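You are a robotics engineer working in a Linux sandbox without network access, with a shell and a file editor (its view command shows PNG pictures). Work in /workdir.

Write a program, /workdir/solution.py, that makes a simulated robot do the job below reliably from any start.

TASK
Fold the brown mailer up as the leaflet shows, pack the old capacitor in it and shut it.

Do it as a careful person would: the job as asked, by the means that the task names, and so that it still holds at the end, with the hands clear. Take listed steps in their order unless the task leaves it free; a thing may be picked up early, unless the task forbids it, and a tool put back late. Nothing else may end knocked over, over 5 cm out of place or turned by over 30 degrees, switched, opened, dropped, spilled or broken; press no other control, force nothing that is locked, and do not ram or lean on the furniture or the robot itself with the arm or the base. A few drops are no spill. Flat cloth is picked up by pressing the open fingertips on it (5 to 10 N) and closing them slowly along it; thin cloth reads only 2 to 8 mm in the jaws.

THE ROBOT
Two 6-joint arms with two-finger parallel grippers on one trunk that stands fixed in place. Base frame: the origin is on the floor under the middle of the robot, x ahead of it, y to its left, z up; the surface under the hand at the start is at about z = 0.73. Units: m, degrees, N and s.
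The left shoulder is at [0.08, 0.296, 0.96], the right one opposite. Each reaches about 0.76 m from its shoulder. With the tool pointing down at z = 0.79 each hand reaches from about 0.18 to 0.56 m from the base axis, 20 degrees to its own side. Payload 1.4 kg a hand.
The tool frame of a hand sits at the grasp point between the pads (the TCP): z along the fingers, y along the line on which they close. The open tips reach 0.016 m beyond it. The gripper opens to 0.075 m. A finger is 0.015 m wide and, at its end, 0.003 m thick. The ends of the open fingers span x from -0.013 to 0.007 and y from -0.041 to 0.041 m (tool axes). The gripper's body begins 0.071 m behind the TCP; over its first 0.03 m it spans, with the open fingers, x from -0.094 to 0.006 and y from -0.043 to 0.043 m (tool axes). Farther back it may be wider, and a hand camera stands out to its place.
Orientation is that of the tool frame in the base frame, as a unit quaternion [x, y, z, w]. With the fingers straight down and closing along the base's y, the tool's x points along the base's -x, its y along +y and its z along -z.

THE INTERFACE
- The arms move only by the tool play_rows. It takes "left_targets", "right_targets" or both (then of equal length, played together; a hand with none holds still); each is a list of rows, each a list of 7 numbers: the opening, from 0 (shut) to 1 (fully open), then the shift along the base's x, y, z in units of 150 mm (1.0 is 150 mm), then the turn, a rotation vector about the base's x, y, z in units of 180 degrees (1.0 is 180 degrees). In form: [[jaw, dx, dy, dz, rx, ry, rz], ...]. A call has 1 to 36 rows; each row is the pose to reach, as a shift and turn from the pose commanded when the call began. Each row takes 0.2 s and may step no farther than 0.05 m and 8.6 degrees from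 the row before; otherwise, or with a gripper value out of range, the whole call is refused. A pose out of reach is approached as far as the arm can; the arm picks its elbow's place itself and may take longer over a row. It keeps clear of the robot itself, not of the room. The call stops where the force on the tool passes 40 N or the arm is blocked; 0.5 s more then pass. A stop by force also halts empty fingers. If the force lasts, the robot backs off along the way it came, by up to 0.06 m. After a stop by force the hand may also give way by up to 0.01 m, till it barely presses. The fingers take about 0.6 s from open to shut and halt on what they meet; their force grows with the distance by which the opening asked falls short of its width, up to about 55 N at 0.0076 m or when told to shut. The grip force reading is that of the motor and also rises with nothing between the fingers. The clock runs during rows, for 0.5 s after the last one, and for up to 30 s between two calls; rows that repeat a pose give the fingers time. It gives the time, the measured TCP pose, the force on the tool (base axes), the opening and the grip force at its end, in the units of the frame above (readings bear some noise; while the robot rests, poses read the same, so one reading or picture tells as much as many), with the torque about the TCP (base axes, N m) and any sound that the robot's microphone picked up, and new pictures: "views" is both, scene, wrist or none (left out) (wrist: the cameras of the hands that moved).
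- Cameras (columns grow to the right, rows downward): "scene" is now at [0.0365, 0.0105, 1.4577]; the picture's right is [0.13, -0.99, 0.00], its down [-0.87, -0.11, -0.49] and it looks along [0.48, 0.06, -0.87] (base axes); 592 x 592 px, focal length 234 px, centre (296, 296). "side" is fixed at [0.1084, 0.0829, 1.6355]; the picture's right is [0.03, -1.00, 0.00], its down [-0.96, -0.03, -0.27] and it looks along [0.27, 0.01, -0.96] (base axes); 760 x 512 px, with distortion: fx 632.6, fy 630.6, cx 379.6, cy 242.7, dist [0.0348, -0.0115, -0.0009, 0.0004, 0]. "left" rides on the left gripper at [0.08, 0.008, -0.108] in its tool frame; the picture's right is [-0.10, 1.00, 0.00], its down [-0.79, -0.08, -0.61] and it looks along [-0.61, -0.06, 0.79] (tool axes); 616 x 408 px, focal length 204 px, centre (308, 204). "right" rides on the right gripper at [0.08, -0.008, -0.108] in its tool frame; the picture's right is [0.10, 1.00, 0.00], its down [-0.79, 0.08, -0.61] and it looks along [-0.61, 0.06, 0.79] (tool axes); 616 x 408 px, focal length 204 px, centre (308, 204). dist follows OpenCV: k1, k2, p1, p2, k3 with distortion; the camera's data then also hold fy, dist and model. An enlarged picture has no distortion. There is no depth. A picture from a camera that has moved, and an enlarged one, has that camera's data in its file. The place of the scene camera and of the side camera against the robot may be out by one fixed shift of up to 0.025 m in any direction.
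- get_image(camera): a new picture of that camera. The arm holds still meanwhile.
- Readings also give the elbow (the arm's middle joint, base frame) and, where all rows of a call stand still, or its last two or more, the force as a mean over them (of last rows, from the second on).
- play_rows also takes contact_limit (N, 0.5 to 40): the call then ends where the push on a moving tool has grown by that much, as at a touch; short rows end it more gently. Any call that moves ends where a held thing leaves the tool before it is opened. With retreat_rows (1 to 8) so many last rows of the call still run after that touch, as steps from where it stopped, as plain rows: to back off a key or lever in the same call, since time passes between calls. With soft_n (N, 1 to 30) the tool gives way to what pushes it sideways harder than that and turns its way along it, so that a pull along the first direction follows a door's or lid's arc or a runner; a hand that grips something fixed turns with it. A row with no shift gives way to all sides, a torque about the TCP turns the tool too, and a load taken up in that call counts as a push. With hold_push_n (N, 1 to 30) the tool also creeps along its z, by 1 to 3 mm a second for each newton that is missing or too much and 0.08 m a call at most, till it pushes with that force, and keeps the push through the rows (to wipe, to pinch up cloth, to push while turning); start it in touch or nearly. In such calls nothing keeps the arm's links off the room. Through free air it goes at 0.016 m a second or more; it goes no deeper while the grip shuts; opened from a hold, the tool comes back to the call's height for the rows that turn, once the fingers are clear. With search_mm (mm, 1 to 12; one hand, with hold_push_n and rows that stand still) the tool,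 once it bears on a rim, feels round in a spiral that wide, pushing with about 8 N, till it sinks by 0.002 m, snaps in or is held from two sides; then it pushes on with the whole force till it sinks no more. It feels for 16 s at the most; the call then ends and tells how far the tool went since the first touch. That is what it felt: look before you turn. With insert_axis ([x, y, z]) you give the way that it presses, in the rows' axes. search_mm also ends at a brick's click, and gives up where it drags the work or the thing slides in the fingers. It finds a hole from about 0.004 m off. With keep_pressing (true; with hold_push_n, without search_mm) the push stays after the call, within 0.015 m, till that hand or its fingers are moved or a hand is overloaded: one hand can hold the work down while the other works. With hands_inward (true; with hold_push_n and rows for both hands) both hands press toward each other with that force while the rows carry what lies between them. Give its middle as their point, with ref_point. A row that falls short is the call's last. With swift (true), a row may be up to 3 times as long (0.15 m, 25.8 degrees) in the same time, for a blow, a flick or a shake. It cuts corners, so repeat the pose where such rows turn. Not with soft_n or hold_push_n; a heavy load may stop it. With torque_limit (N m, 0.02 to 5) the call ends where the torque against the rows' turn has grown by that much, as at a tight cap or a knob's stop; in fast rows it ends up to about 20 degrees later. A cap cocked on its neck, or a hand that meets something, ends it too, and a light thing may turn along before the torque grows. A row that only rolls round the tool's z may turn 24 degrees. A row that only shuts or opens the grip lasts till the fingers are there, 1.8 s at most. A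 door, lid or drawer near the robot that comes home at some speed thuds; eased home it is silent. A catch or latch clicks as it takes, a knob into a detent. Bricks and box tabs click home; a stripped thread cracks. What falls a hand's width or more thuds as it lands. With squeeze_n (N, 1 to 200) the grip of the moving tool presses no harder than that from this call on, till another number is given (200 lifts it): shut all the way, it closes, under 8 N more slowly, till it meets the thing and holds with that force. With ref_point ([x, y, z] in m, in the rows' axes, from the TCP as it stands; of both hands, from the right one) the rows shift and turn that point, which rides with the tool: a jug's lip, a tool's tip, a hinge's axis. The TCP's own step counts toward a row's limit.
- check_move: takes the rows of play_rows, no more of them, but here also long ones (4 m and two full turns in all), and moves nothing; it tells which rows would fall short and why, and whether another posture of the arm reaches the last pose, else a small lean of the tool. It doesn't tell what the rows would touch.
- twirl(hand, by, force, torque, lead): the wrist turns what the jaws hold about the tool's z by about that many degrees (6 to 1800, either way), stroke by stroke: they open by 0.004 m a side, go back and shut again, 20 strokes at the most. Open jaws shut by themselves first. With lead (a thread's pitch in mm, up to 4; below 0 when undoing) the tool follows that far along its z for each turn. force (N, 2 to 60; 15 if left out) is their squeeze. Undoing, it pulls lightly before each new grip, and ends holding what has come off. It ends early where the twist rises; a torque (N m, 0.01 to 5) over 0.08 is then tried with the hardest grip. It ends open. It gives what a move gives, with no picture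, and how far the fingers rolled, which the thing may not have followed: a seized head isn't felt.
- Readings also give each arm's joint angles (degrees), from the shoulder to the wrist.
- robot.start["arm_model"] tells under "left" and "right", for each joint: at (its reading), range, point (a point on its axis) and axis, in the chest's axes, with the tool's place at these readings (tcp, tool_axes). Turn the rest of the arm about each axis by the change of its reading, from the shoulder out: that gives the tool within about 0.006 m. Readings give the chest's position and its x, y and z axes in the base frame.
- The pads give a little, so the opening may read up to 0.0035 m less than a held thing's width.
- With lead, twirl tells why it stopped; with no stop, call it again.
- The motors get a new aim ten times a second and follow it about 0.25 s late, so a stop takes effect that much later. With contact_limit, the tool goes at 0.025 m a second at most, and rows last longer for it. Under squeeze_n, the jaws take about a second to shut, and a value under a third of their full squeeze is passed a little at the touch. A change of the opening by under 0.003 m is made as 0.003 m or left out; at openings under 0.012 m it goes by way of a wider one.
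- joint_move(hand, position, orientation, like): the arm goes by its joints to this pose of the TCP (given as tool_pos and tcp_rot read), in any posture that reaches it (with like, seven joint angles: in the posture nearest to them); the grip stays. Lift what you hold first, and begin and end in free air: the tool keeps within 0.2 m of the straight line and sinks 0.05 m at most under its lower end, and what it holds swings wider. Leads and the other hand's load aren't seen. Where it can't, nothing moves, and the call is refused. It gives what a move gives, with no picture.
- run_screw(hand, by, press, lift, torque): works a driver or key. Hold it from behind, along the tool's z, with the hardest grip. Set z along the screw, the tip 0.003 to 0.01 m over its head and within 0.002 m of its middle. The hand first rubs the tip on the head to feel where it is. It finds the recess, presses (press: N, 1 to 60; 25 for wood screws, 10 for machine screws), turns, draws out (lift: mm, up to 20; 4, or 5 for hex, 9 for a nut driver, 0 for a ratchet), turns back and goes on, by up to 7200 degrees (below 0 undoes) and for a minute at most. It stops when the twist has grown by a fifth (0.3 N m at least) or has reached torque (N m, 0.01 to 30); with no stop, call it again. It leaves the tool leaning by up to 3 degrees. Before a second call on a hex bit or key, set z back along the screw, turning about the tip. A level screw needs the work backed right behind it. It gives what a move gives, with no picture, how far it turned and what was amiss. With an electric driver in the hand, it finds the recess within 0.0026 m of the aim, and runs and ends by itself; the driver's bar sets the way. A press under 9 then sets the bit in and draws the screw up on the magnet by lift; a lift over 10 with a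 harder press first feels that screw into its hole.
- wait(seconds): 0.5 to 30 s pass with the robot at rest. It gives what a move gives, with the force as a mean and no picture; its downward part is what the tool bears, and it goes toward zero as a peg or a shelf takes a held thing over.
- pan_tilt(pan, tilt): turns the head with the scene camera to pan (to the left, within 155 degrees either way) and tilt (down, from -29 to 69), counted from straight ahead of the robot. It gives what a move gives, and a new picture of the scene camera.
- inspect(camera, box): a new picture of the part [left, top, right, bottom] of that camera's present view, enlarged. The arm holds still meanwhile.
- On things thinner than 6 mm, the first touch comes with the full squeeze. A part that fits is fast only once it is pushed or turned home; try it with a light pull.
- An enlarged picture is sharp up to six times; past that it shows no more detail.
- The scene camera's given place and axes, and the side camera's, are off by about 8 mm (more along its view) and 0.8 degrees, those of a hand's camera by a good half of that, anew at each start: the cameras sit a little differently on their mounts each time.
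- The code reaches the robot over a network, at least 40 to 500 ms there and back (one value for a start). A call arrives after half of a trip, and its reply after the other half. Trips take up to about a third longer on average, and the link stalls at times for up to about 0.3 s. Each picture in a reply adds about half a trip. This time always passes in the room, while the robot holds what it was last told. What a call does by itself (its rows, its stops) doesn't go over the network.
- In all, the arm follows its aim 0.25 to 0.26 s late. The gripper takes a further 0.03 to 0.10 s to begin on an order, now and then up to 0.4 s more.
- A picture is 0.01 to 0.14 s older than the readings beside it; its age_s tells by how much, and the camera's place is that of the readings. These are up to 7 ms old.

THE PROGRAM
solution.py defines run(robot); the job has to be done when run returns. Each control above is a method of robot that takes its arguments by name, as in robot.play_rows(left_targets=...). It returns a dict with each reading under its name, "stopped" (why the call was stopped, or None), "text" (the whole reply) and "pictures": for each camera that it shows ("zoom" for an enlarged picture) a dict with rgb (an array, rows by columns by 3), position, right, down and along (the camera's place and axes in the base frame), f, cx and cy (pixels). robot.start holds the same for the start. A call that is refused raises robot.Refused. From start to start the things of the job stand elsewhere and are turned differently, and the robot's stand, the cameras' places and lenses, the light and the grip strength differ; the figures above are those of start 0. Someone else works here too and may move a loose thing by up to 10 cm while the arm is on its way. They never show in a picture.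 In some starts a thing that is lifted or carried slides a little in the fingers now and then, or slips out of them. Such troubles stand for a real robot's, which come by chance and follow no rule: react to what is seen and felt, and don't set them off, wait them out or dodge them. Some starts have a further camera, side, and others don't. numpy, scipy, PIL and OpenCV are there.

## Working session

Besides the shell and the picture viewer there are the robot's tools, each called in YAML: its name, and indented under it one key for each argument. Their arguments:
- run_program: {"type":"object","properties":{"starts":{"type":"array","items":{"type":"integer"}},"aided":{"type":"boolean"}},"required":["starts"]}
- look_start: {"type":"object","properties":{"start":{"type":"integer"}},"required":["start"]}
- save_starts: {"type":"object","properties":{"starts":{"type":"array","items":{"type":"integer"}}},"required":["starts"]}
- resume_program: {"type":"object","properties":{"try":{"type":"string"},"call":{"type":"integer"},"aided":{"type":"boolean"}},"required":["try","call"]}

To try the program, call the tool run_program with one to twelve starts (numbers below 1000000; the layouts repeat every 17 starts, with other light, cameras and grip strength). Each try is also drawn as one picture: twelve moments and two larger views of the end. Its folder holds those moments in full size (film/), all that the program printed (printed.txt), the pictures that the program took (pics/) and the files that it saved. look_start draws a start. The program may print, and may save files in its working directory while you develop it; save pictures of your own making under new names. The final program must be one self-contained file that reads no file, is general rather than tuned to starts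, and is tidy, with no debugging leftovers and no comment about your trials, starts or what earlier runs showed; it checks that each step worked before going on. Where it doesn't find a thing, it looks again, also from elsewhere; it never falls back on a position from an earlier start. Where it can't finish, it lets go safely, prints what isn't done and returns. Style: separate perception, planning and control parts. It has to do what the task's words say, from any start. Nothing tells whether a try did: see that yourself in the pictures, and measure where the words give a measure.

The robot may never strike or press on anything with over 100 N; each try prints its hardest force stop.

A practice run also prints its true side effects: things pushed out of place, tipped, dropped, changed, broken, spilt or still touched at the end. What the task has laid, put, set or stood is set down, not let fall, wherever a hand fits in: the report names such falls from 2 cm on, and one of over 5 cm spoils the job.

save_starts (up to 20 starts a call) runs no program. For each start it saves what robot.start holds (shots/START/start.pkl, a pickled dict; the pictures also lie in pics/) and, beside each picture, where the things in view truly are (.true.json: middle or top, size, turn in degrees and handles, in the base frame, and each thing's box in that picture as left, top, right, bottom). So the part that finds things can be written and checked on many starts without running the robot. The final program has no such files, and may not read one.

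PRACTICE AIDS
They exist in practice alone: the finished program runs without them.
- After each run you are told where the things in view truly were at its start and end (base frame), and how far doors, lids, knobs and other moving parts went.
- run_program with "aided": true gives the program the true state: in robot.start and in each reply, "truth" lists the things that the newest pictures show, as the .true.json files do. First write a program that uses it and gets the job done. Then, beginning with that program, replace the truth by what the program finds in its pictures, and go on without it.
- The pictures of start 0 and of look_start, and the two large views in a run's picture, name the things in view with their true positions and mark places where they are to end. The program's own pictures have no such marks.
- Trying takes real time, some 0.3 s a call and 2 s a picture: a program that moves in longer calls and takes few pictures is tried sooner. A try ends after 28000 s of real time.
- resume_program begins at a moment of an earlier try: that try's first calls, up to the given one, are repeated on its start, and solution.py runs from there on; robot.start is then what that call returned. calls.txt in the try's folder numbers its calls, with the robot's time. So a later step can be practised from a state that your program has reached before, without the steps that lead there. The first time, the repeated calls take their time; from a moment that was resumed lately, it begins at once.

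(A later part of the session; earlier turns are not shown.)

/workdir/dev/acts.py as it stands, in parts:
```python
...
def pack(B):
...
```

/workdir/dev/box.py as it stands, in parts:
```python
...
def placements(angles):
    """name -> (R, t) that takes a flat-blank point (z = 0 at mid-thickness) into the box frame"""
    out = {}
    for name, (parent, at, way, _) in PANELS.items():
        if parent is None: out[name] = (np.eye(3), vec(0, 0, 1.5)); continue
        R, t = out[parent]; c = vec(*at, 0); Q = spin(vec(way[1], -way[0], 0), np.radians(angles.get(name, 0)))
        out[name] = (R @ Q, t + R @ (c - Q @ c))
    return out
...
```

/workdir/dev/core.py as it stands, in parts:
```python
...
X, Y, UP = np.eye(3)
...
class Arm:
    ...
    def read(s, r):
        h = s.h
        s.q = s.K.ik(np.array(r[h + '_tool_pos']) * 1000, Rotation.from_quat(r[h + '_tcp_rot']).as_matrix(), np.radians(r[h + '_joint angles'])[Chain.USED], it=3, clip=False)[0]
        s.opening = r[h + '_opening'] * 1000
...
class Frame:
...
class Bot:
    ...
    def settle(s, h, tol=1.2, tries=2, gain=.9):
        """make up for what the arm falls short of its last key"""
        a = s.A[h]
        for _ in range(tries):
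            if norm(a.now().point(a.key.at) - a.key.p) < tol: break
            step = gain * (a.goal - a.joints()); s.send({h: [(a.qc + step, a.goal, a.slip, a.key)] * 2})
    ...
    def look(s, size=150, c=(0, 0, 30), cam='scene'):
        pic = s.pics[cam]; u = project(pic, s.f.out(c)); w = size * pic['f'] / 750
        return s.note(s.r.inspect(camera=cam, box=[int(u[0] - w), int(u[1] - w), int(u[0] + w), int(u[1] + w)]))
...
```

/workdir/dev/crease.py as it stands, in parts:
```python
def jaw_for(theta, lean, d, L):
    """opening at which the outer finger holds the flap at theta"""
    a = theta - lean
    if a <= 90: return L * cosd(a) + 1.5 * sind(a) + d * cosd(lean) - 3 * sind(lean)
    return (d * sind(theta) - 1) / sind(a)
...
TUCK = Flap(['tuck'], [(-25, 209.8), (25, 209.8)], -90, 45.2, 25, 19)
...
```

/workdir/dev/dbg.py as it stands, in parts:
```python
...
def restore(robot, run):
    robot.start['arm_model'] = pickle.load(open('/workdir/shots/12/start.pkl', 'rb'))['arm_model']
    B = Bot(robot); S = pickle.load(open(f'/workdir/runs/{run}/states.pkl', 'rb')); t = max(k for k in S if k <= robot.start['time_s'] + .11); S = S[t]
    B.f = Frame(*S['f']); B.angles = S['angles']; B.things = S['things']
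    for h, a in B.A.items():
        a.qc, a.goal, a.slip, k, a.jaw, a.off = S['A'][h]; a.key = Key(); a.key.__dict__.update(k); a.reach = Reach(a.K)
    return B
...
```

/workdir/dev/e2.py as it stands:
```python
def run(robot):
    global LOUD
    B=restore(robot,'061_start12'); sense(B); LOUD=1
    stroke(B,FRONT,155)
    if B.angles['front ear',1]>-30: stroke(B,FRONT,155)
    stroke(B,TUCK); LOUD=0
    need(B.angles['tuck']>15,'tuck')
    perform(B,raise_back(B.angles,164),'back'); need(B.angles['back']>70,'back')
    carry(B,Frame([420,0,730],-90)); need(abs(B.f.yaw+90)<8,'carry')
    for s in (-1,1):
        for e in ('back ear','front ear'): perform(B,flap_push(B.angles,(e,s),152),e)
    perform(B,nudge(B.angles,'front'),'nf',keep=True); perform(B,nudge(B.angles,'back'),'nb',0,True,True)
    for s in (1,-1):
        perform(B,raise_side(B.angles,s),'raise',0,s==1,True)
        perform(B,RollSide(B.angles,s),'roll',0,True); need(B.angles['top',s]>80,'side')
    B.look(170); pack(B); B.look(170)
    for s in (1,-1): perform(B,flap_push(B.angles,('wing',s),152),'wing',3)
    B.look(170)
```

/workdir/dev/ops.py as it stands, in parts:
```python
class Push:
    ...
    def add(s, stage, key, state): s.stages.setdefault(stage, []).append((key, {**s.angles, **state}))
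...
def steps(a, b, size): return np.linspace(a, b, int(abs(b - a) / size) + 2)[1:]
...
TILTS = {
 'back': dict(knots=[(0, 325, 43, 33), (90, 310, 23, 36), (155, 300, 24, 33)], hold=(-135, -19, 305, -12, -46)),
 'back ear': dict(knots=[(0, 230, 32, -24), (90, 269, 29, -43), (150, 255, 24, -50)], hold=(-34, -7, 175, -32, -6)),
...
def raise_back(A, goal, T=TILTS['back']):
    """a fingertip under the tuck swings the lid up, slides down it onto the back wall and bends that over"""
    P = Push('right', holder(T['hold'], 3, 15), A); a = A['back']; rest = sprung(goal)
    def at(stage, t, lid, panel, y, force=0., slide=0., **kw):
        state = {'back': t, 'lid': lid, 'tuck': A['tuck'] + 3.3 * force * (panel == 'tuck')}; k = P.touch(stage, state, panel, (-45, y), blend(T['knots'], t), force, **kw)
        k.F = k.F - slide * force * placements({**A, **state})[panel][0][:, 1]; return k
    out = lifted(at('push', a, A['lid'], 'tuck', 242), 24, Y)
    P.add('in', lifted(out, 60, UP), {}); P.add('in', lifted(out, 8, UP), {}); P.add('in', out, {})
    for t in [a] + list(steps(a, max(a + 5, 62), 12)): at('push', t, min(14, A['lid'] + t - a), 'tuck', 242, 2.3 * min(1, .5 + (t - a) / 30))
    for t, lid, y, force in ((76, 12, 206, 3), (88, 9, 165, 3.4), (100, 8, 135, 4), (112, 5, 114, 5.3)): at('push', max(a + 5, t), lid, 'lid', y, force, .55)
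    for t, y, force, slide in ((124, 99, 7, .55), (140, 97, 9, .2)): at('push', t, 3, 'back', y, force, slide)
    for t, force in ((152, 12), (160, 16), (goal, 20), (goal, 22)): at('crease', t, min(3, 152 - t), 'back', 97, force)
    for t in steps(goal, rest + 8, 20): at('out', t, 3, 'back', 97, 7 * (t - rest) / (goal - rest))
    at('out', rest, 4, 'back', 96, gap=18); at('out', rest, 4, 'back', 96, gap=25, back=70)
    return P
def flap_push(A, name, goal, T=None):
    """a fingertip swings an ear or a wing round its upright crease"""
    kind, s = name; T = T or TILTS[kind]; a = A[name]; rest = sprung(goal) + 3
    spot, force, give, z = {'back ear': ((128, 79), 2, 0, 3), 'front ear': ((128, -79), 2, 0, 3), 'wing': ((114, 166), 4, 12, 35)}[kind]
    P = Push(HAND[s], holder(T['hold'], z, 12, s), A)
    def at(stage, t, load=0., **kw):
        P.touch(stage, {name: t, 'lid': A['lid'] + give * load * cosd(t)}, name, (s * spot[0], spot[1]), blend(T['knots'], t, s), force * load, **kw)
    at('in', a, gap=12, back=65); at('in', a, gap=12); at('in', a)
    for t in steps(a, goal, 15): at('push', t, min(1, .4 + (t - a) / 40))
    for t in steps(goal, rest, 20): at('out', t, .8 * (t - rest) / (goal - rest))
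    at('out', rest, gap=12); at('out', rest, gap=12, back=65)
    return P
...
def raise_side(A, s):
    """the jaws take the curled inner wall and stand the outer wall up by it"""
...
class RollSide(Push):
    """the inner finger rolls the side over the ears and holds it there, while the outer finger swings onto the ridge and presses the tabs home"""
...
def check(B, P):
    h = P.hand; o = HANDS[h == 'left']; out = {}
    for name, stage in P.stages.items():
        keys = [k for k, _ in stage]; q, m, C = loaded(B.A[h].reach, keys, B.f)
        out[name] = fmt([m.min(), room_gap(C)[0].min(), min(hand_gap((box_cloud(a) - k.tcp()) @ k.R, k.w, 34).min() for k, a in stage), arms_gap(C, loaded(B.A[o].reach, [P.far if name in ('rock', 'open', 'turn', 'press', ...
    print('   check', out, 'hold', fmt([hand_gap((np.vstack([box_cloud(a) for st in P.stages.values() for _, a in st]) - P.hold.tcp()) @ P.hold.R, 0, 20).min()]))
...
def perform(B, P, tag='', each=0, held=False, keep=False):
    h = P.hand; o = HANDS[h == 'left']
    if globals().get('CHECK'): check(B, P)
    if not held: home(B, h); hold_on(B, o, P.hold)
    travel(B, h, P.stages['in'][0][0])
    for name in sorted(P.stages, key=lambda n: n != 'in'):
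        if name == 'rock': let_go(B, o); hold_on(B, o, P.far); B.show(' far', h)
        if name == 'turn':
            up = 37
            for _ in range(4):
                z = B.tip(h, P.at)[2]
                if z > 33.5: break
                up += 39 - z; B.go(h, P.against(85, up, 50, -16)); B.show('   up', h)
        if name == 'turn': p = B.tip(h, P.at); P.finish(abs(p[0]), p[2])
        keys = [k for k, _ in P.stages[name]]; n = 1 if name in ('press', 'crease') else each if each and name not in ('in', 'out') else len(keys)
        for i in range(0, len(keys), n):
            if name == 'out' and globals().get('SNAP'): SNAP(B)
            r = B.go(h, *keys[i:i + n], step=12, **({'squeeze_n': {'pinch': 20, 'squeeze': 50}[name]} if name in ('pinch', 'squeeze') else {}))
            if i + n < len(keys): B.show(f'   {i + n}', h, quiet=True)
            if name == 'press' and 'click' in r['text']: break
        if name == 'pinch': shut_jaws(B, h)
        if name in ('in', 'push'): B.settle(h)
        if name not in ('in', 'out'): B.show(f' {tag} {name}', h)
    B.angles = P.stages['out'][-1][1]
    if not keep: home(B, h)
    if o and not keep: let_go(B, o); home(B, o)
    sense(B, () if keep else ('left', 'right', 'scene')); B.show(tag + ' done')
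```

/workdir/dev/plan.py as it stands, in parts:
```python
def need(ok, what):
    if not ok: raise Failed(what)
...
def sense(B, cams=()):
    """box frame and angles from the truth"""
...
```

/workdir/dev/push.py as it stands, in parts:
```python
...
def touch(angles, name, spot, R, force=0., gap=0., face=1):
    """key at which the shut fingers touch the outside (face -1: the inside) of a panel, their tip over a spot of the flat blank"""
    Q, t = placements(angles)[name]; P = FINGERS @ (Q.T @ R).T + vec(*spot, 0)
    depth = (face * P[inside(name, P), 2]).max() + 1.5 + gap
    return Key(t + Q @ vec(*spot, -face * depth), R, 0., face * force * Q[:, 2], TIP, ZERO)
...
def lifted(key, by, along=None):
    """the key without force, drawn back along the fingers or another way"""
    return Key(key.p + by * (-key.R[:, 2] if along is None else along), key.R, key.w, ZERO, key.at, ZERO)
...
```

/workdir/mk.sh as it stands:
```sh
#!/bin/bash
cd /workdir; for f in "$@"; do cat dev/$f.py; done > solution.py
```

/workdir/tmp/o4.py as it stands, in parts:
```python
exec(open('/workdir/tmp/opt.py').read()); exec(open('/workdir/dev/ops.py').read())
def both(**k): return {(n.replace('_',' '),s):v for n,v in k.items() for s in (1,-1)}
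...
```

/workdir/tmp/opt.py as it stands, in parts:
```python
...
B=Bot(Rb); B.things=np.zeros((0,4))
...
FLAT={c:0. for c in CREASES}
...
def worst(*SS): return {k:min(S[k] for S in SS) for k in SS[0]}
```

```bash
cd /workdir
python3 - <<'E'
s=open('dev/ops.py').read()
a=s.index("    out = lifted(at('push', a, A['lid'], 'tuck', 242)"); b=s.index("    for t, y, force, slide in ((124")
s=s[:a]+'''    out = lifted(at('lift', a, A['lid'], 'tuck', 242), 24, Y)
    P.add('in', lifted(out, 60, UP), {}); P.add('in', lifted(out, 8, UP), {}); P.add('in', out, {})
    for t in steps(a, 88, 12): at('lift', t, min(14, A['lid'] + t - a), 'tuck', 242, 2.3 * min(1, .5 + (t - a) / 30))
    for t, lid, force in ((74, 10, 1.5), (60, 6, .8), (46, 2, 0)): at('lift', t, lid, 'tuck', 242, force)
    for panel, y, gap in (('tuck', 242, 16), ('tuck', 214, 16), ('lid', 200, 12), ('lid', 195, 0)): at('shift', 46, 2, panel, y, gap=gap)
    for t, lid, y, force, slide in ((60, 6, 195, 1, 0), (74, 10, 195, 2, 0), (88, 9, 165, 3.4, .55), (100, 8, 135, 4, .55), (112, 5, 114, 5.3, .55)): at('push', t, lid, 'lid', y, force, slide)
'''+s[b:]
s=s.replace("'back': dict(knots=[(0, 325, 43, 33), (90, 310, 23, 36)","'back': dict(knots=[(0, 325, 43, 33), (46, 305, 28, 46), (90, 310, 23, 36)")
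open('dev/ops.py','w').write(s)
E
cat > tmp/chk.py <<'E'
exec(open('/workdir/tmp/opt.py').read()); exec(open('/workdir/dev/ops.py').read())
def both(**k): return {(n.replace('_',' '),s):v for n,v in k.items() for s in (1,-1)}
for x in (375,414,430):
    B.f=Frame([x,45,730],-150)
    A={**FLAT,'front':93,'tuck':31,**both(front_ear=-39,inner=41)}
    P=raise_back(A,164); check(B,P)
print([round(float((placements(a)['lid'][0].T@(k.p-placements(a)['lid'][1]))[2])) for k,a in P.stages['shift']+P.stages['push']])
E
python3 tmp/chk.py; grep -n " 24[4-7]\." runs/065_start12/calls.txt
```

```text
   check {'lift': '15,27,7,138', 'in': '19,27,20,317', 'shift': '14,88,10,226', 'push': '20,52,14,110', 'crease': '16,36,22,102', 'out': '24,47,19,107'} hold 1
   check {'lift': '4,27,7,138', 'in': '14,27,20,317', 'shift': '1,88,10,226', 'push': '12,52,14,110', 'crease': '11,36,22,102', 'out': '17,47,19,107'} hold 1
   check {'lift': '-3,27,7,138', 'in': '9,27,20,317', 'shift': '-4,88,10,226', 'push': '7,52,14,110', 'crease': '7,36,22,102', 'out': '12,47,19,107'} hold 1
[-3, -18, -20, -8, -8, -7, -7, -6, -5, -4, -4]
114:114 244.2 s play_rows
115:115 245.6 s wait
116:116 245.9 s get_image
```

```bash
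cd /workdir && sed -i 's/depth = (face \* P\[inside(name, P), 2\]).max() + 1.5 + gap/depth = (face * P[inside(name, P), 2]).max(initial=0) + 1.5 + gap/' dev/push.py && python3 - <<'E'
s=open('tmp/o6.py').read()
s=s.replace("S=worst(*out); return","""S=worst(*out); sink=0
        for stage,pn,most in sinks:
            for k,a in P.stages[stage][1::2]: Q,t=placements(a)[pn]; sink=max(sink,abs((k.p-t)@Q[:,2])-most)
        S['sink']=16-3*sink; return""").replace("fix=lambda T:0):","fix=lambda T:0,sinks=()):").replace("max(0,abs(T['x'])-50))","max(0,abs(T['x'])-48),sinks=[('lift','tuck',7),('crease','back',5)])")
open('tmp/o6.py','w').write(s)
E
time (python3 tmp/o6.py back -150 > tmp/l1 2>&1 & python3 tmp/o6.py back -165 > tmp/l2 2>&1; wait); tail -n 2 tmp/l1 tmp/l2
```

```text
==> tmp/l1 <==
start -5.3
5.7 {'x': -8, 'knots': [(0, 332, 41, 37), (46, 293, 33, 42), (90, 300, 25, 35), (155, 305, 25, 30)], 'hold': (-135, -20, 311, -16, -48)} {'hjoint': 11, 'htable': 25, 'hbody': 83, 'hbox': 8, 'joint': 15, 'table': 18, 'body': 46, 'box': 13, 'other': 51, 'sink': 15}

==> tmp/l2 <==
start -4.5
1.0 {'x': -24, 'knots': [(0, 333, 37, 36), (46, 279, 36, 46), (90, 336, 22, 50), (155, 321, 19, 40)], 'hold': (-135, -20, 330, -8, -57)} {'hjoint': 3, 'htable': 14, 'hbody': 76, 'hbox': 3, 'joint': 16, 'table': 24, 'body': 51, 'box': 12, 'other': 43, 'sink': 15}
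real	0m19.923s
user	0m38.851s
sys	0m0.636s
```

```bash
cd /workdir && python3 - <<'E'
import re
s=open('dev/ops.py').read()
s=re.sub(r" 'back': dict\(x=.*\n"," 'back': dict(x=-8, knots=[(0, 332, 41, 37), (46, 293, 33, 42), (90, 300, 25, 35), (155, 305, 25, 30)], hold=(-135, -20, 311, -16, -48)),\n",s)
s=s.replace("if name in ('in', 'push'): B.settle(h)","if name in ('in', 'push', 'shift'): B.settle(h)")
open('dev/ops.py','w').write(s)
s=open('dev/e2.py').read()
a=s.index("    global LOUD"); b=s.index("    perform(B,raise_back")
s=s[:a]+"    B=restore(robot,'065_start12'); sense(B)\n"+s[b:]
open('dev/e2.py','w').write(s)
E
./mk.sh core box plan crease push acts ops dbg e2
```

```text
(no output)
```

resume_program:
  try: "065_start12"
  call: 116
  aided: true

```text
start 12: the program crashed; ended at 655 s after 191 calls; force stops 0; side effects: return box is still touched; return box left inner is still touched; picture: runs/066_start12/film.png
truly, at the start (base frame, m): brown mailer middle [0.408, -0.046, 0.731], turned -96.0 degrees; old capacitor middle [0.505, -0.298, 0.746], turned -76.0 degrees; brown mailer inside top [0.412, -0.046, 0.733], turned -96.0 degrees; brown mailer left front ear middle [0.343, 0.076, 0.731], turned to -0.0 degrees (shut 90.0, open 0.0); brown mailer left outer wall middle [0.421, 0.073, 0.731], turned to -0.0 degrees (shut 90.0, open 0.0); brown mailer front wall middle [0.329, -0.037, 0.731], turned to 0.0 degrees (shut 90.0, open 0.0); brown mailer left wall top middle [0.424, 0.101, 0.731], turned to 0.0 degrees (shut 90.0, open 0.0); brown mailer left inner wall middle [0.427, 0.129, 0.731], turned to 0.0 degrees (shut 90.0, open 0.0); brown mailer left back ear middle [0.498, 0.059, 0.731], turned to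 0.0 degrees (shut 90.0, open 0.0); brown mailer right inner wall middle [0.389, -0.221, 0.731], turned to 0.0 degrees (shut 90.0, open 0.0); brown mailer right front ear middle [0.318, -0.15, 0.731], turned to -0.0 degrees (shut 90.0, open 0.0); brown mailer right wall top middle [0.392, -0.193, 0.731], turned to 0.0 degrees (shut 90.0, open 0.0); brown mailer back wall middle [0.487, -0.054, 0.731], turned to -0.0 degrees (shut 90.0, open 0.0); brown mailer right outer wall middle [0.395, -0.164, 0.731], turned to -0.0 degrees (shut 90.0, open 0.0); brown mailer right back ear middle [0.473, -0.167, 0.731], turned to 0.0 degrees (shut 90.0, open 0.0); brown mailer left lid wing middle [0.577, 0.037, 0.731], turned to 0.0 degrees (shut 90.0, open 0.0)
truly, at the end (base frame, m): brown mailer middle [0.424, -0.005, 0.75], turned -97.0 degrees; old capacitor middle [0.33, -0.373, 0.746], turned 0.0 degrees; brown mailer inside top [0.428, -0.006, 0.751], turned -97.0 degrees; brown mailer left inner wall middle [0.441, 0.125, 0.81], turned to 15.3 degrees (shut 90.0, open 0.0); brown mailer left wall top middle [0.442, 0.134, 0.784], turned to 81.1 degrees (shut 90.0, open 0.0); brown mailer front wall middle [0.37, -0.004, 0.774], turned to 90.7 degrees (shut 90.0, open 0.0); brown mailer left front ear middle [0.387, 0.107, 0.795], turned to 4.7 degrees (shut 90.0, open 0.0); brown mailer left outer wall middle [0.439, 0.11, 0.774], turned to 2.8 degrees (shut 90.0, open 0.0); brown mailer right inner wall middle [0.413, -0.095, 0.758], turned to 91.6 degrees (shut 90.0, open 0.0); brown mailer right front ear middle [0.383, -0.094, 0.755], turned to 89.5 degrees (shut 90.0, open 0.0); brown mailer right outer wall middle [0.412, -0.101, 0.757], turned to 89.4 degrees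 (shut 90.0, open 0.0); brown mailer right wall top middle [0.412, -0.103, 0.782], turned to 87.6 degrees (shut 90.0, open 0.0); brown mailer left back ear middle [0.467, 0.076, 0.792], turned to 83.3 degrees (shut 90.0, open 0.0); brown mailer right back ear middle [0.444, -0.102, 0.756], turned to 89.4 degrees (shut 90.0, open 0.0); brown mailer back wall middle [0.478, -0.017, 0.775], turned to 88.1 degrees (shut 90.0, open 0.0); brown mailer left lid wing middle [0.491, 0.065, 0.872], turned to 0.0 degrees (shut 90.0, open 0.0)
truly, parts that move: brown mailer left front ear turns from 90 (shut) to 0 (open) degrees: -0 at the start, -78.8 to 14.7 on the way, 4.7 at the end; brown mailer left outer wall turns from 90 (shut) to 0 (open) degrees: -0 at the start, -1.6 to 2.8 on the way, 2.8 at the end; brown mailer front wall turns from 90 (shut) to 0 (open) degrees: 0 at the start, 0 to 161.8 on the way, 90.7 at the end; brown mailer left wall top turns from 90 (shut) to 0 (open) degrees: 0 at the start, 0 to 81.1 on the way, 81.1 at the end; brown mailer left inner wall turns from 90 (shut) to 0 (open) degrees: 0 at the start, 0 to 43.8 on the way, 15.3 at the end; brown mailer left back ear turns from 90 (shut) to 0 (open) degrees: 0 at the start, -38.6 to 151.2 on the way, 83.3 at the end; brown mailer right inner wall turns from 90 (shut) to 0 (open) degrees: 0 at the start, 0 to 136.3 on the way, 91.6 at the end; brown mailer right front ear turns from 90 (shut) to 0 (open) degrees: -0 at the start, -78.8 to 158.4 on the way, 89.5 at the end
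 bw=93 l=5 rlw=6 @548
nb done | bw=90 l=2 rlw=2 @552
 raise pinch p 162,-10,23 e -1,-2,-2 F -1,1,-3 w 2 | riw=51 row=2 rwt=10 @565
 raise push p 91,-9,78 e 5,-1,-5 F -4,-2,4 w 2 | bw=87 fw=91 rbe=90 rfe=90 riw=6 row=90 rwt=5 @571
raise done | rfe=87 riw=30 row=48 rwt=7 @576
 roll push p 67,-8,71 e 1,-2,-4 F -1,0,-1 w 50 | rfe=90 riw=53 row=90 rwt=14 @587
 roll roll p 71,-7,48 e 9,-1,-8 F -1,1,-7 w 50 | riw=104 row=85 rwt=18 @589
 roll wipe p 78,-12,30 e 4,-1,-3 F 5,0,-3 w 50 | riw=136 row=90 rwt=20 @591
 roll squeeze p 85,-13,29 e 4,-2,-2 F 1,0,-3 w 10 | riw=129 rwt=42 @592
 far p 88,-14,27 e 7,-3,-4 F 0,0,-3 w 8 | riw=123 rwt=57 @600
 roll rock p 86,-13,35 e 1,-2,4 F 0,0,-1 w 12 | low=3 riw=106 rwt=74 box 0,-0,6 y-0 t3 @601
 roll open p 89,-13,34 e 4,-2,-3 F 6,0,0 w 50 | riw=115 rwt=65 box 3,-1,5 y-0 t2 @603
 roll turn p 89,-13,32 e 0,-2,-2 F 7,0,0 w 60 | low=1 riw=117 rwt=63 box 5,-2,3 y-0 t1 @607
   2 p 96,38,57 e 0,-1,0 F 5,0,-10 w 60 | riw=101 rwt=79 box 5,-2,1 y-0 t0 @610
  CLICK
  NOTE ['heard: click, click']
   3 p 98,38,58 e 2,-1,3 F 3,1,-21 w 60 | riw=92 rwt=89 box 5,-2,1 y-0 t0 @611
 roll press p 98,38,58 e 2,-1,3 F 3,1,-21 w 60 |  box 5,-2,1 y-0 t0 @611
roll done |  @628
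 raise pinch p -165,-10,19 e 0,-2,-3 F 1,1,-2 w 2 | liw=44 lwt=10 @649
  NOTE ['left hand out of reach, approached as far as the arm can: row 2 (row 2']
Traceback (most recent call last):
  File "solution.py", line 753, in run
    perform(B,raise_side(B.angles,s),'raise',0,s==1,True)
    ~~~~~~~^^^^^^^^^^^^^^^^^^^^^^^^^^^^^^^^^^^^^^^^^^^^^^
  File "solution.py", line 716, in perform
    if name in ('in', 'push', 'shift'): B.settle(h)
                                        ~~~~~~~~^^^
  File "solution.py", line 184, in settle
    step = gain * (a.goal - a.joints()); s.send({h: [(a.qc + step, a.goal, a.slip, a.key)] * 2})
                                         ~~~~~~^^^^^^^^^^^^^^^^^^^^^^^^^^^^^^^^^^^^^^^^^^^^^^^^^
  File "solution.py", line 730, in send
    try: return _send(B, C, **kw)
                ~~~~~^^^^^^^^^^^^
  File "solution.py", line 177, in send
    if any('out of reach' in l or 'would meet' in l for l in extra): raise Failed('short')
                                                                     ^^^^^^^^^^^^^^^^^^^^^
<run_path>.Failed: short
```

```bash
cd /workdir; cut -c1-170 runs/066_start12/printed.txt | head -36
```

```text
 back lift p -7,174,143 e 1,1,-3 F 0,0,1 | bw=44 fw=93 lfe=-39 liw=21 l=2 rfe=-39 riw=41 rwt=7 tf=32 box 2,-6,2 y-2 t0 @276
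 back shift p -8,156,100 e 0,0,0 F 0,0,0 | bw=46 box 2,-6,2 y-2 t0 @281
 back push p 5,25,24 e 13,1,-9 F -7,-10,-14 | bw=143 lbe=-14 rbe=-14 box 2,-6,1 y-2 t0 @289
   1 p 2,24,25 e 10,7,0 F -5,-11,-16 | bw=145 lbe=-18 rbe=-18 box 2,-6,1 y-2 t0 @290
   2 p 2,23,26 e 10,8,6 F -5,-12,-22 | bw=148 lbe=-24 rbe=-24 box 2,-6,1 y-2 t0 @291
   3 p 3,22,24 e 11,8,8 F -5,-12,-27 | bw=150 lbe=-31 rbe=-31 box 2,-6,1 y-2 t0 @292
 back crease p 6,21,20 e 14,7,3 F -4,-12,-28 | bw=152 lbe=-39 rbe=-39 box 2,-6,1 y-2 t0 @294
back done | bw=89 lbe=-21 l=-1 rbe=-21 @310
carry front right [-45. -54.] 40 -1 score 9
carried [3. 9. 0.] -1 | bw=85 fw=83 @334
 back ear push p -56,39,33 e 3,5,5 F -1,-1,2 | bw=74 lbe=149 @356
back ear done | lbe=83 @374
 front ear push p -59,-42,29 e 1,-8,0 F 1,2,-2 | bw=82 fw=104 lfe=15 low=-2 box 8,9,2 y-8 t0 @403
front ear done | fw=93 lfe=5 low=-0 @420
 back ear push p 55,38,32 e -4,4,4 F 0,0,-1 | bw=72 rbe=148 @443
back ear done | rbe=83 tf=29 @462
 front ear push p 58,-31,26 e -2,-3,1 F 0,0,0 | fw=81 rfe=151 @490
front ear done | rfe=86 @508
 nf push p 61,-54,43 e -1,1,1 F 0,4,-3 | fw=92 @529
nf done |  @533
 nb push p 108,49,114 e 0,-2,0 F -1,-1,-1 | bw=93 l=5 rlw=6 @548
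nb done | bw=90 l=2 rlw=2 @552
 raise pinch p 162,-10,23 e -1,-2,-2 F -1,1,-3 w 2 | riw=51 row=2 rwt=10 @565
 raise push p 91,-9,78 e 5,-1,-5 F -4,-2,4 w 2 | bw=87 fw=91 rbe=90 rfe=90 riw=6 row=90 rwt=5 @571
raise done | rfe=87 riw=30 row=48 rwt=7 @576
 roll push p 67,-8,71 e 1,-2,-4 F -1,0,-1 w 50 | rfe=90 riw=53 row=90 rwt=14 @587
 roll roll p 71,-7,48 e 9,-1,-8 F -1,1,-7 w 50 | riw=104 row=85 rwt=18 @589
 roll wipe p 78,-12,30 e 4,-1,-3 F 5,0,-3 w 50 | riw=136 row=90 rwt=20 @591
 roll squeeze p 85,-13,29 e 4,-2,-2 F 1,0,-3 w 10 | riw=129 rwt=42 @592
 far p 88,-14,27 e 7,-3,-4 F 0,0,-3 w 8 | riw=123 rwt=57 @600
 roll rock p 86,-13,35 e 1,-2,4 F 0,0,-1 w 12 | low=3 riw=106 rwt=74 box 0,-0,6 y-0 t3 @601
 roll open p 89,-13,34 e 4,-2,-3 F 6,0,0 w 50 | riw=115 rwt=65 box 3,-1,5 y-0 t2 @603
 roll turn p 89,-13,32 e 0,-2,-2 F 7,0,0 w 60 | low=1 riw=117 rwt=63 box 5,-2,3 y-0 t1 @607
   2 p 96,38,57 e 0,-1,0 F 5,0,-10 w 60 | riw=101 rwt=79 box 5,-2,1 y-0 t0 @610
  CLICK
  NOTE ['heard: click, click']
```

```bash
cd /workdir
grep -n " 62[6-9]\.\| 37[2-5]\." runs/066_start12/calls.txt; python3 - <<'E'
s=open('/workdir/dev/ops.py').read()
s=s.replace("{'back ear': ((128, 79), 2, 0, 3), 'front ear': ((128, -79), 2, 0, 3)","{'back ear': ((129, 72), 2, 0, 3), 'front ear': ((129, -72), 2, 0, 3)")
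open('/workdir/dev/ops.py','w').write(s)
E
cat > dev/e2.py <<'E'
def run(robot):
    t0=time.time(); B=restore(robot,'066_start12'); sense(B)
    perform(B,flap_push(B.angles,('front ear',-1),152),'fe'); need(B.angles['front ear',-1]>70,'ear')
    for s in (-1,):
        perform(B,raise_side(B.angles,s),'raise',0,False,True)
        perform(B,RollSide(B.angles,s),'roll',0,True); need(B.angles['top',s]>80,'side')
    print('real',time.time()-t0,time.process_time())
    B.look(170); pack(B); B.look(170)
    for s in (1,-1): perform(B,flap_push(B.angles,('wing',s),152),'wing',3)
    B.look(170); print('real',time.time()-t0,time.process_time())
E
./mk.sh core box plan crease push acts ops dbg e2
```

```text
171:171 372.4 s joint_move
172:172 373.7 s wait
173:173 374.0 s get_image
174:174 374.5 s get_image
175:175 374.9 s get_image
291:291 626.6 s joint_move
292:292 627.9 s wait
293:293 628.2 s get_image
294:294 628.7 s get_image
295:295 629.3 s get_image
```

resume_program:
  try: "066_start12"
  call: 295
  aided: true

```text
start 12: the program crashed; ended at 839 s after 103 calls; force stops 0; side effects: old capacitor is still touched; picture: runs/067_start12/film.png
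truly, at the start (base frame, m): brown mailer middle [0.408, -0.046, 0.731], turned -96.0 degrees; old capacitor middle [0.505, -0.298, 0.746], turned -76.0 degrees; brown mailer inside top [0.412, -0.046, 0.733], turned -96.0 degrees; brown mailer left front ear middle [0.343, 0.076, 0.731], turned to -0.0 degrees (shut 90.0, open 0.0); brown mailer left outer wall middle [0.421, 0.073, 0.731], turned to -0.0 degrees (shut 90.0, open 0.0); brown mailer front wall middle [0.329, -0.037, 0.731], turned to 0.0 degrees (shut 90.0, open 0.0); brown mailer left wall top middle [0.424, 0.101, 0.731], turned to 0.0 degrees (shut 90.0, open 0.0); brown mailer left inner wall middle [0.427, 0.129, 0.731], turned to 0.0 degrees (shut 90.0, open 0.0); brown mailer left back ear middle [0.498, 0.059, 0.731], turned to 0.0 degrees (shut 90.0, open 0.0); brown mailer right inner wall middle [0.389, -0.221, 0.731], turned to 0.0 degrees (shut 90.0, open 0.0); brown mailer right front ear middle [0.318, -0.15, 0.731], turned to -0.0 degrees (shut 90.0, open 0.0); brown mailer right wall top middle [0.392, -0.193, 0.731], turned to 0.0 degrees (shut 90.0, open 0.0); brown mailer back wall middle [0.487, -0.054, 0.731], turned to -0.0 degrees (shut 90.0, open 0.0); brown mailer right outer wall middle [0.395, -0.164, 0.731], turned to -0.0 degrees (shut 90.0, open 0.0); brown mailer right back ear middle [0.473, -0.167, 0.731], turned to 0.0 degrees (shut 90.0, open 0.0); brown mailer left lid wing middle [0.577, 0.037, 0.731], turned to 0.0 degrees (shut 90.0, open 0.0)
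truly, at the end (base frame, m): brown mailer middle [0.43, 0.062, 0.731], turned -106.0 degrees; old capacitor middle [0.422, 0.072, 0.749], turned 74.0 degrees; brown mailer inside top [0.434, 0.061, 0.733], turned -106.0 degrees; brown mailer front wall middle [0.378, 0.077, 0.757], turned to 89.6 degrees (shut 90.0, open 0.0); brown mailer right wall top middle [0.405, -0.025, 0.782], turned to 92.6 degrees (shut 90.0, open 0.0); brown mailer right inner wall middle [0.406, -0.021, 0.757], turned to 86.6 degrees (shut 90.0, open 0.0); brown mailer right front ear middle [0.376, -0.016, 0.756], turned to 89.5 degrees (shut 90.0, open 0.0); brown mailer right outer wall middle [0.404, -0.028, 0.757], turned to 89.5 degrees (shut 90.0, open 0.0); brown mailer right back ear middle [0.434, -0.033, 0.755], turned to 89.5 degrees (shut 90.0, open 0.0); brown mailer back wall middle [0.481, 0.047, 0.757], turned to 90.7 degrees (shut 90.0, open 0.0); brown mailer lid middle [0.475, 0.049, 0.835], turned to 5.7 degrees (shut 90.0, open 0.0); brown mailer right lid wing middle [0.446, -0.047, 0.836], turned to 5.2 degrees (shut 90.0, open 0.0); brown mailer left inner wall middle [0.453, 0.145, 0.758], turned to 94.8 degrees (shut 90.0, open 0.0); brown mailer left wall top middle [0.454, 0.149, 0.783], turned to 84.3 degrees (shut 90.0, open 0.0); brown mailer left front ear middle [0.425, 0.157, 0.756], turned to 89.5 degrees (shut 90.0, open 0.0); brown mailer left outer wall middle [0.455, 0.152, 0.757], turned to 89.5 degrees (shut 90.0, open 0.0)
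truly, parts that move: brown mailer left front ear turns from 90 (shut) to 0 (open) degrees: -0 at the start, -39 to 162.8 on the way, 89.5 at the end; brown mailer left outer wall turns from 90 (shut) to 0 (open) degrees: -0 at the start, -1.6 to 90.7 on the way, 89.5 at the end; brown mailer front wall turns from 90 (shut) to 0 (open) degrees: 0 at the start, 0 to 103.8 on the way, 89.6 at the end; brown mailer left wall top turns from 90 (shut) to 0 (open) degrees: 0 at the start, -0.6 to 85.5 on the way, 84.3 at the end; brown mailer left inner wall turns from 90 (shut) to 0 (open) degrees: 0 at the start, 0 to 139.2 on the way, 94.8 at the end; brown mailer left back ear turns from 90 (shut) to 0 (open) degrees: 0 at the start, -38.6 to 151.2 on the way, 89.5 at the end; brown mailer right inner wall turns from 90 (shut) to 0 (open) degrees: 0 at the start, 0 to 136.3 on the way, 86.6 at the end; brown mailer right front ear turns from 90 (shut) to 0 (open) degrees: -0 at the start, -39.3 to 158.4 on the way, 89.5 at the end
roll wipe p -77,-15,31 e -2,-4,-1 F -5,1,-5 w 51 | liw=139 low=91 @722
 roll squeeze p -84,-16,31 e -3,-5,0 F 0,1,-6 w 11 | liw=131 lwt=39 box -2,-1,1 y-0 t0 @724
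 far p -87,-15,29 e -6,-4,-2 F 0,0,-5 w 8 | liw=123 lwt=56 box -2,-1,1 y-0 t0 @733
 roll rock p -86,-15,31 e -1,-4,0 F 0,-1,3 w 12 | liw=106 lwt=74 riw=90 rwt=91 @734
 roll open p -87,-14,33 e -2,-3,-4 F -7,0,3 w 51 | liw=114 lwt=66 riw=87 rwt=94 box -2,0,4 y-1 t2 @737
   up p -88,-15,37 e -3,-4,-6 F -7,-1,6 w 51 |  box -3,0,7 y-1 t3 @738
 roll turn p -88,-8,37 e 0,3,-1 F -6,-1,2 w 51 |  box -5,3,6 y-3 t3 @742
   2 p -96,36,58 e -2,3,1 F -4,-2,-9 w 51 | liw=110 lwt=71 box -5,3,1 y-3 t0 @744
  CLICK
  NOTE ['heard: click, click']
   3 p -96,36,57 e -2,4,2 F -2,-1,-20 w 51 | liw=95 lwt=86 box -5,3,1 y-3 t0 @746
 roll press p -96,36,57 e -2,4,2 F -2,-1,-20 w 51 |  box -5,3,1 y-3 t0 @746
roll done |  @764
real 255.11843848228455 1.432594646
pack score -8 0 1
held 51.9 [ 0.4 -0.1  4.9]
over p -1,-6,92 e -1,0,0 F 0,0,1 w 52 |  @779
down p -7,-3,32 e -7,3,9 F 1,0,-7 w 52 |  @781
packed |  @791
cap -7,-10,19 -179.56969841837247
   3 p 106,34,117 e -5,2,6 F -4,-2,-4 | bw=92 l=16 rlw=18 @807
   6 p 85,38,127 e -6,14,14 F -4,-1,-2 | l=18 rlw=9 @809
   9 p 80,66,141 e 13,30,24 F -8,2,-4 | l=6 rlw=5 @810
 wing push p 41,47,123 e -14,-3,7 F 0,1,-5 | l=13 rlw=9 box -62,-12,1 y-5 t0 @814
wing done | l=6 rlw=5 @830
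Traceback (most recent call last):
  File "solution.py", line 753, in run
    for s in (1,-1): perform(B,flap_push(B.angles,('wing',s),152),'wing',3)
                     ~~~~~~~^^^^^^^^^^^^^^^^^^^^^^^^^^^^^^^^^^^^^^^^^^^^^^^
  File "solution.py", line 699, in perform
    travel(B, h, P.stages['in'][0][0])
    ~~~~~~^^^^^^^^^^^^^^^^^^^^^^^^^^^^
  File "solution.py", line 371, in travel
    B.send({h: B.A[h].commands(route(B, h, B.f.key(key)))})
                               ~~~~~^^^^^^^^^^^^^^^^^^^^
  File "solution.py", line 358, in route
    end = joints(key.tcp(), key.R); need(end, f'the {h} hand cannot reach {key.p.round()}')
                                    ~~~~^^^^^^^^^^^^^^^^^^^^^^^^^^^^^^^^^^^^^^^^^^^^^^^^^^^
  File "solution.py", line 313, in need
    if not ok: raise Failed(what)
               ^^^^^^^^^^^^^^^^^^
<run_path>.Failed: the left hand cannot reach [533. 198. 892.]
```

```bash
cd /workdir; cut -c1-170 runs/067_start12/printed.txt | head -8
```

```text
 fe push p -56,-32,19 e 3,-3,0 F -2,-1,1 | bw=88 fw=91 lbe=83 lfe=156 liw=21 rbe=89 rfe=90 riw=92 row=89 rwt=88 tf=29 @658
fe done | lfe=88 @675
 raise pinch p -164,-10,19 e 1,-2,-3 F 1,0,-1 w 2 | liw=43 low=2 lwt=10 @696
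 raise push p -89,-12,79 e -3,-4,-4 F 3,-1,3 w 2 | lbe=90 lfe=90 liw=11 low=90 lwt=-0 @702
raise done | lfe=88 liw=18 low=48 @707
 roll push p -74,-10,82 e 3,-4,-4 F 1,1,-1 w 50 | lfe=90 liw=35 low=90 lwt=8 @719
 roll roll p -66,-9,53 e -4,-3,-6 F 1,1,-6 w 51 | liw=95 low=88 lwt=14 @721
 roll wipe p -77,-15,31 e -2,-4,-1 F -5,1,-5 w 51 | liw=139 low=91 @722
```

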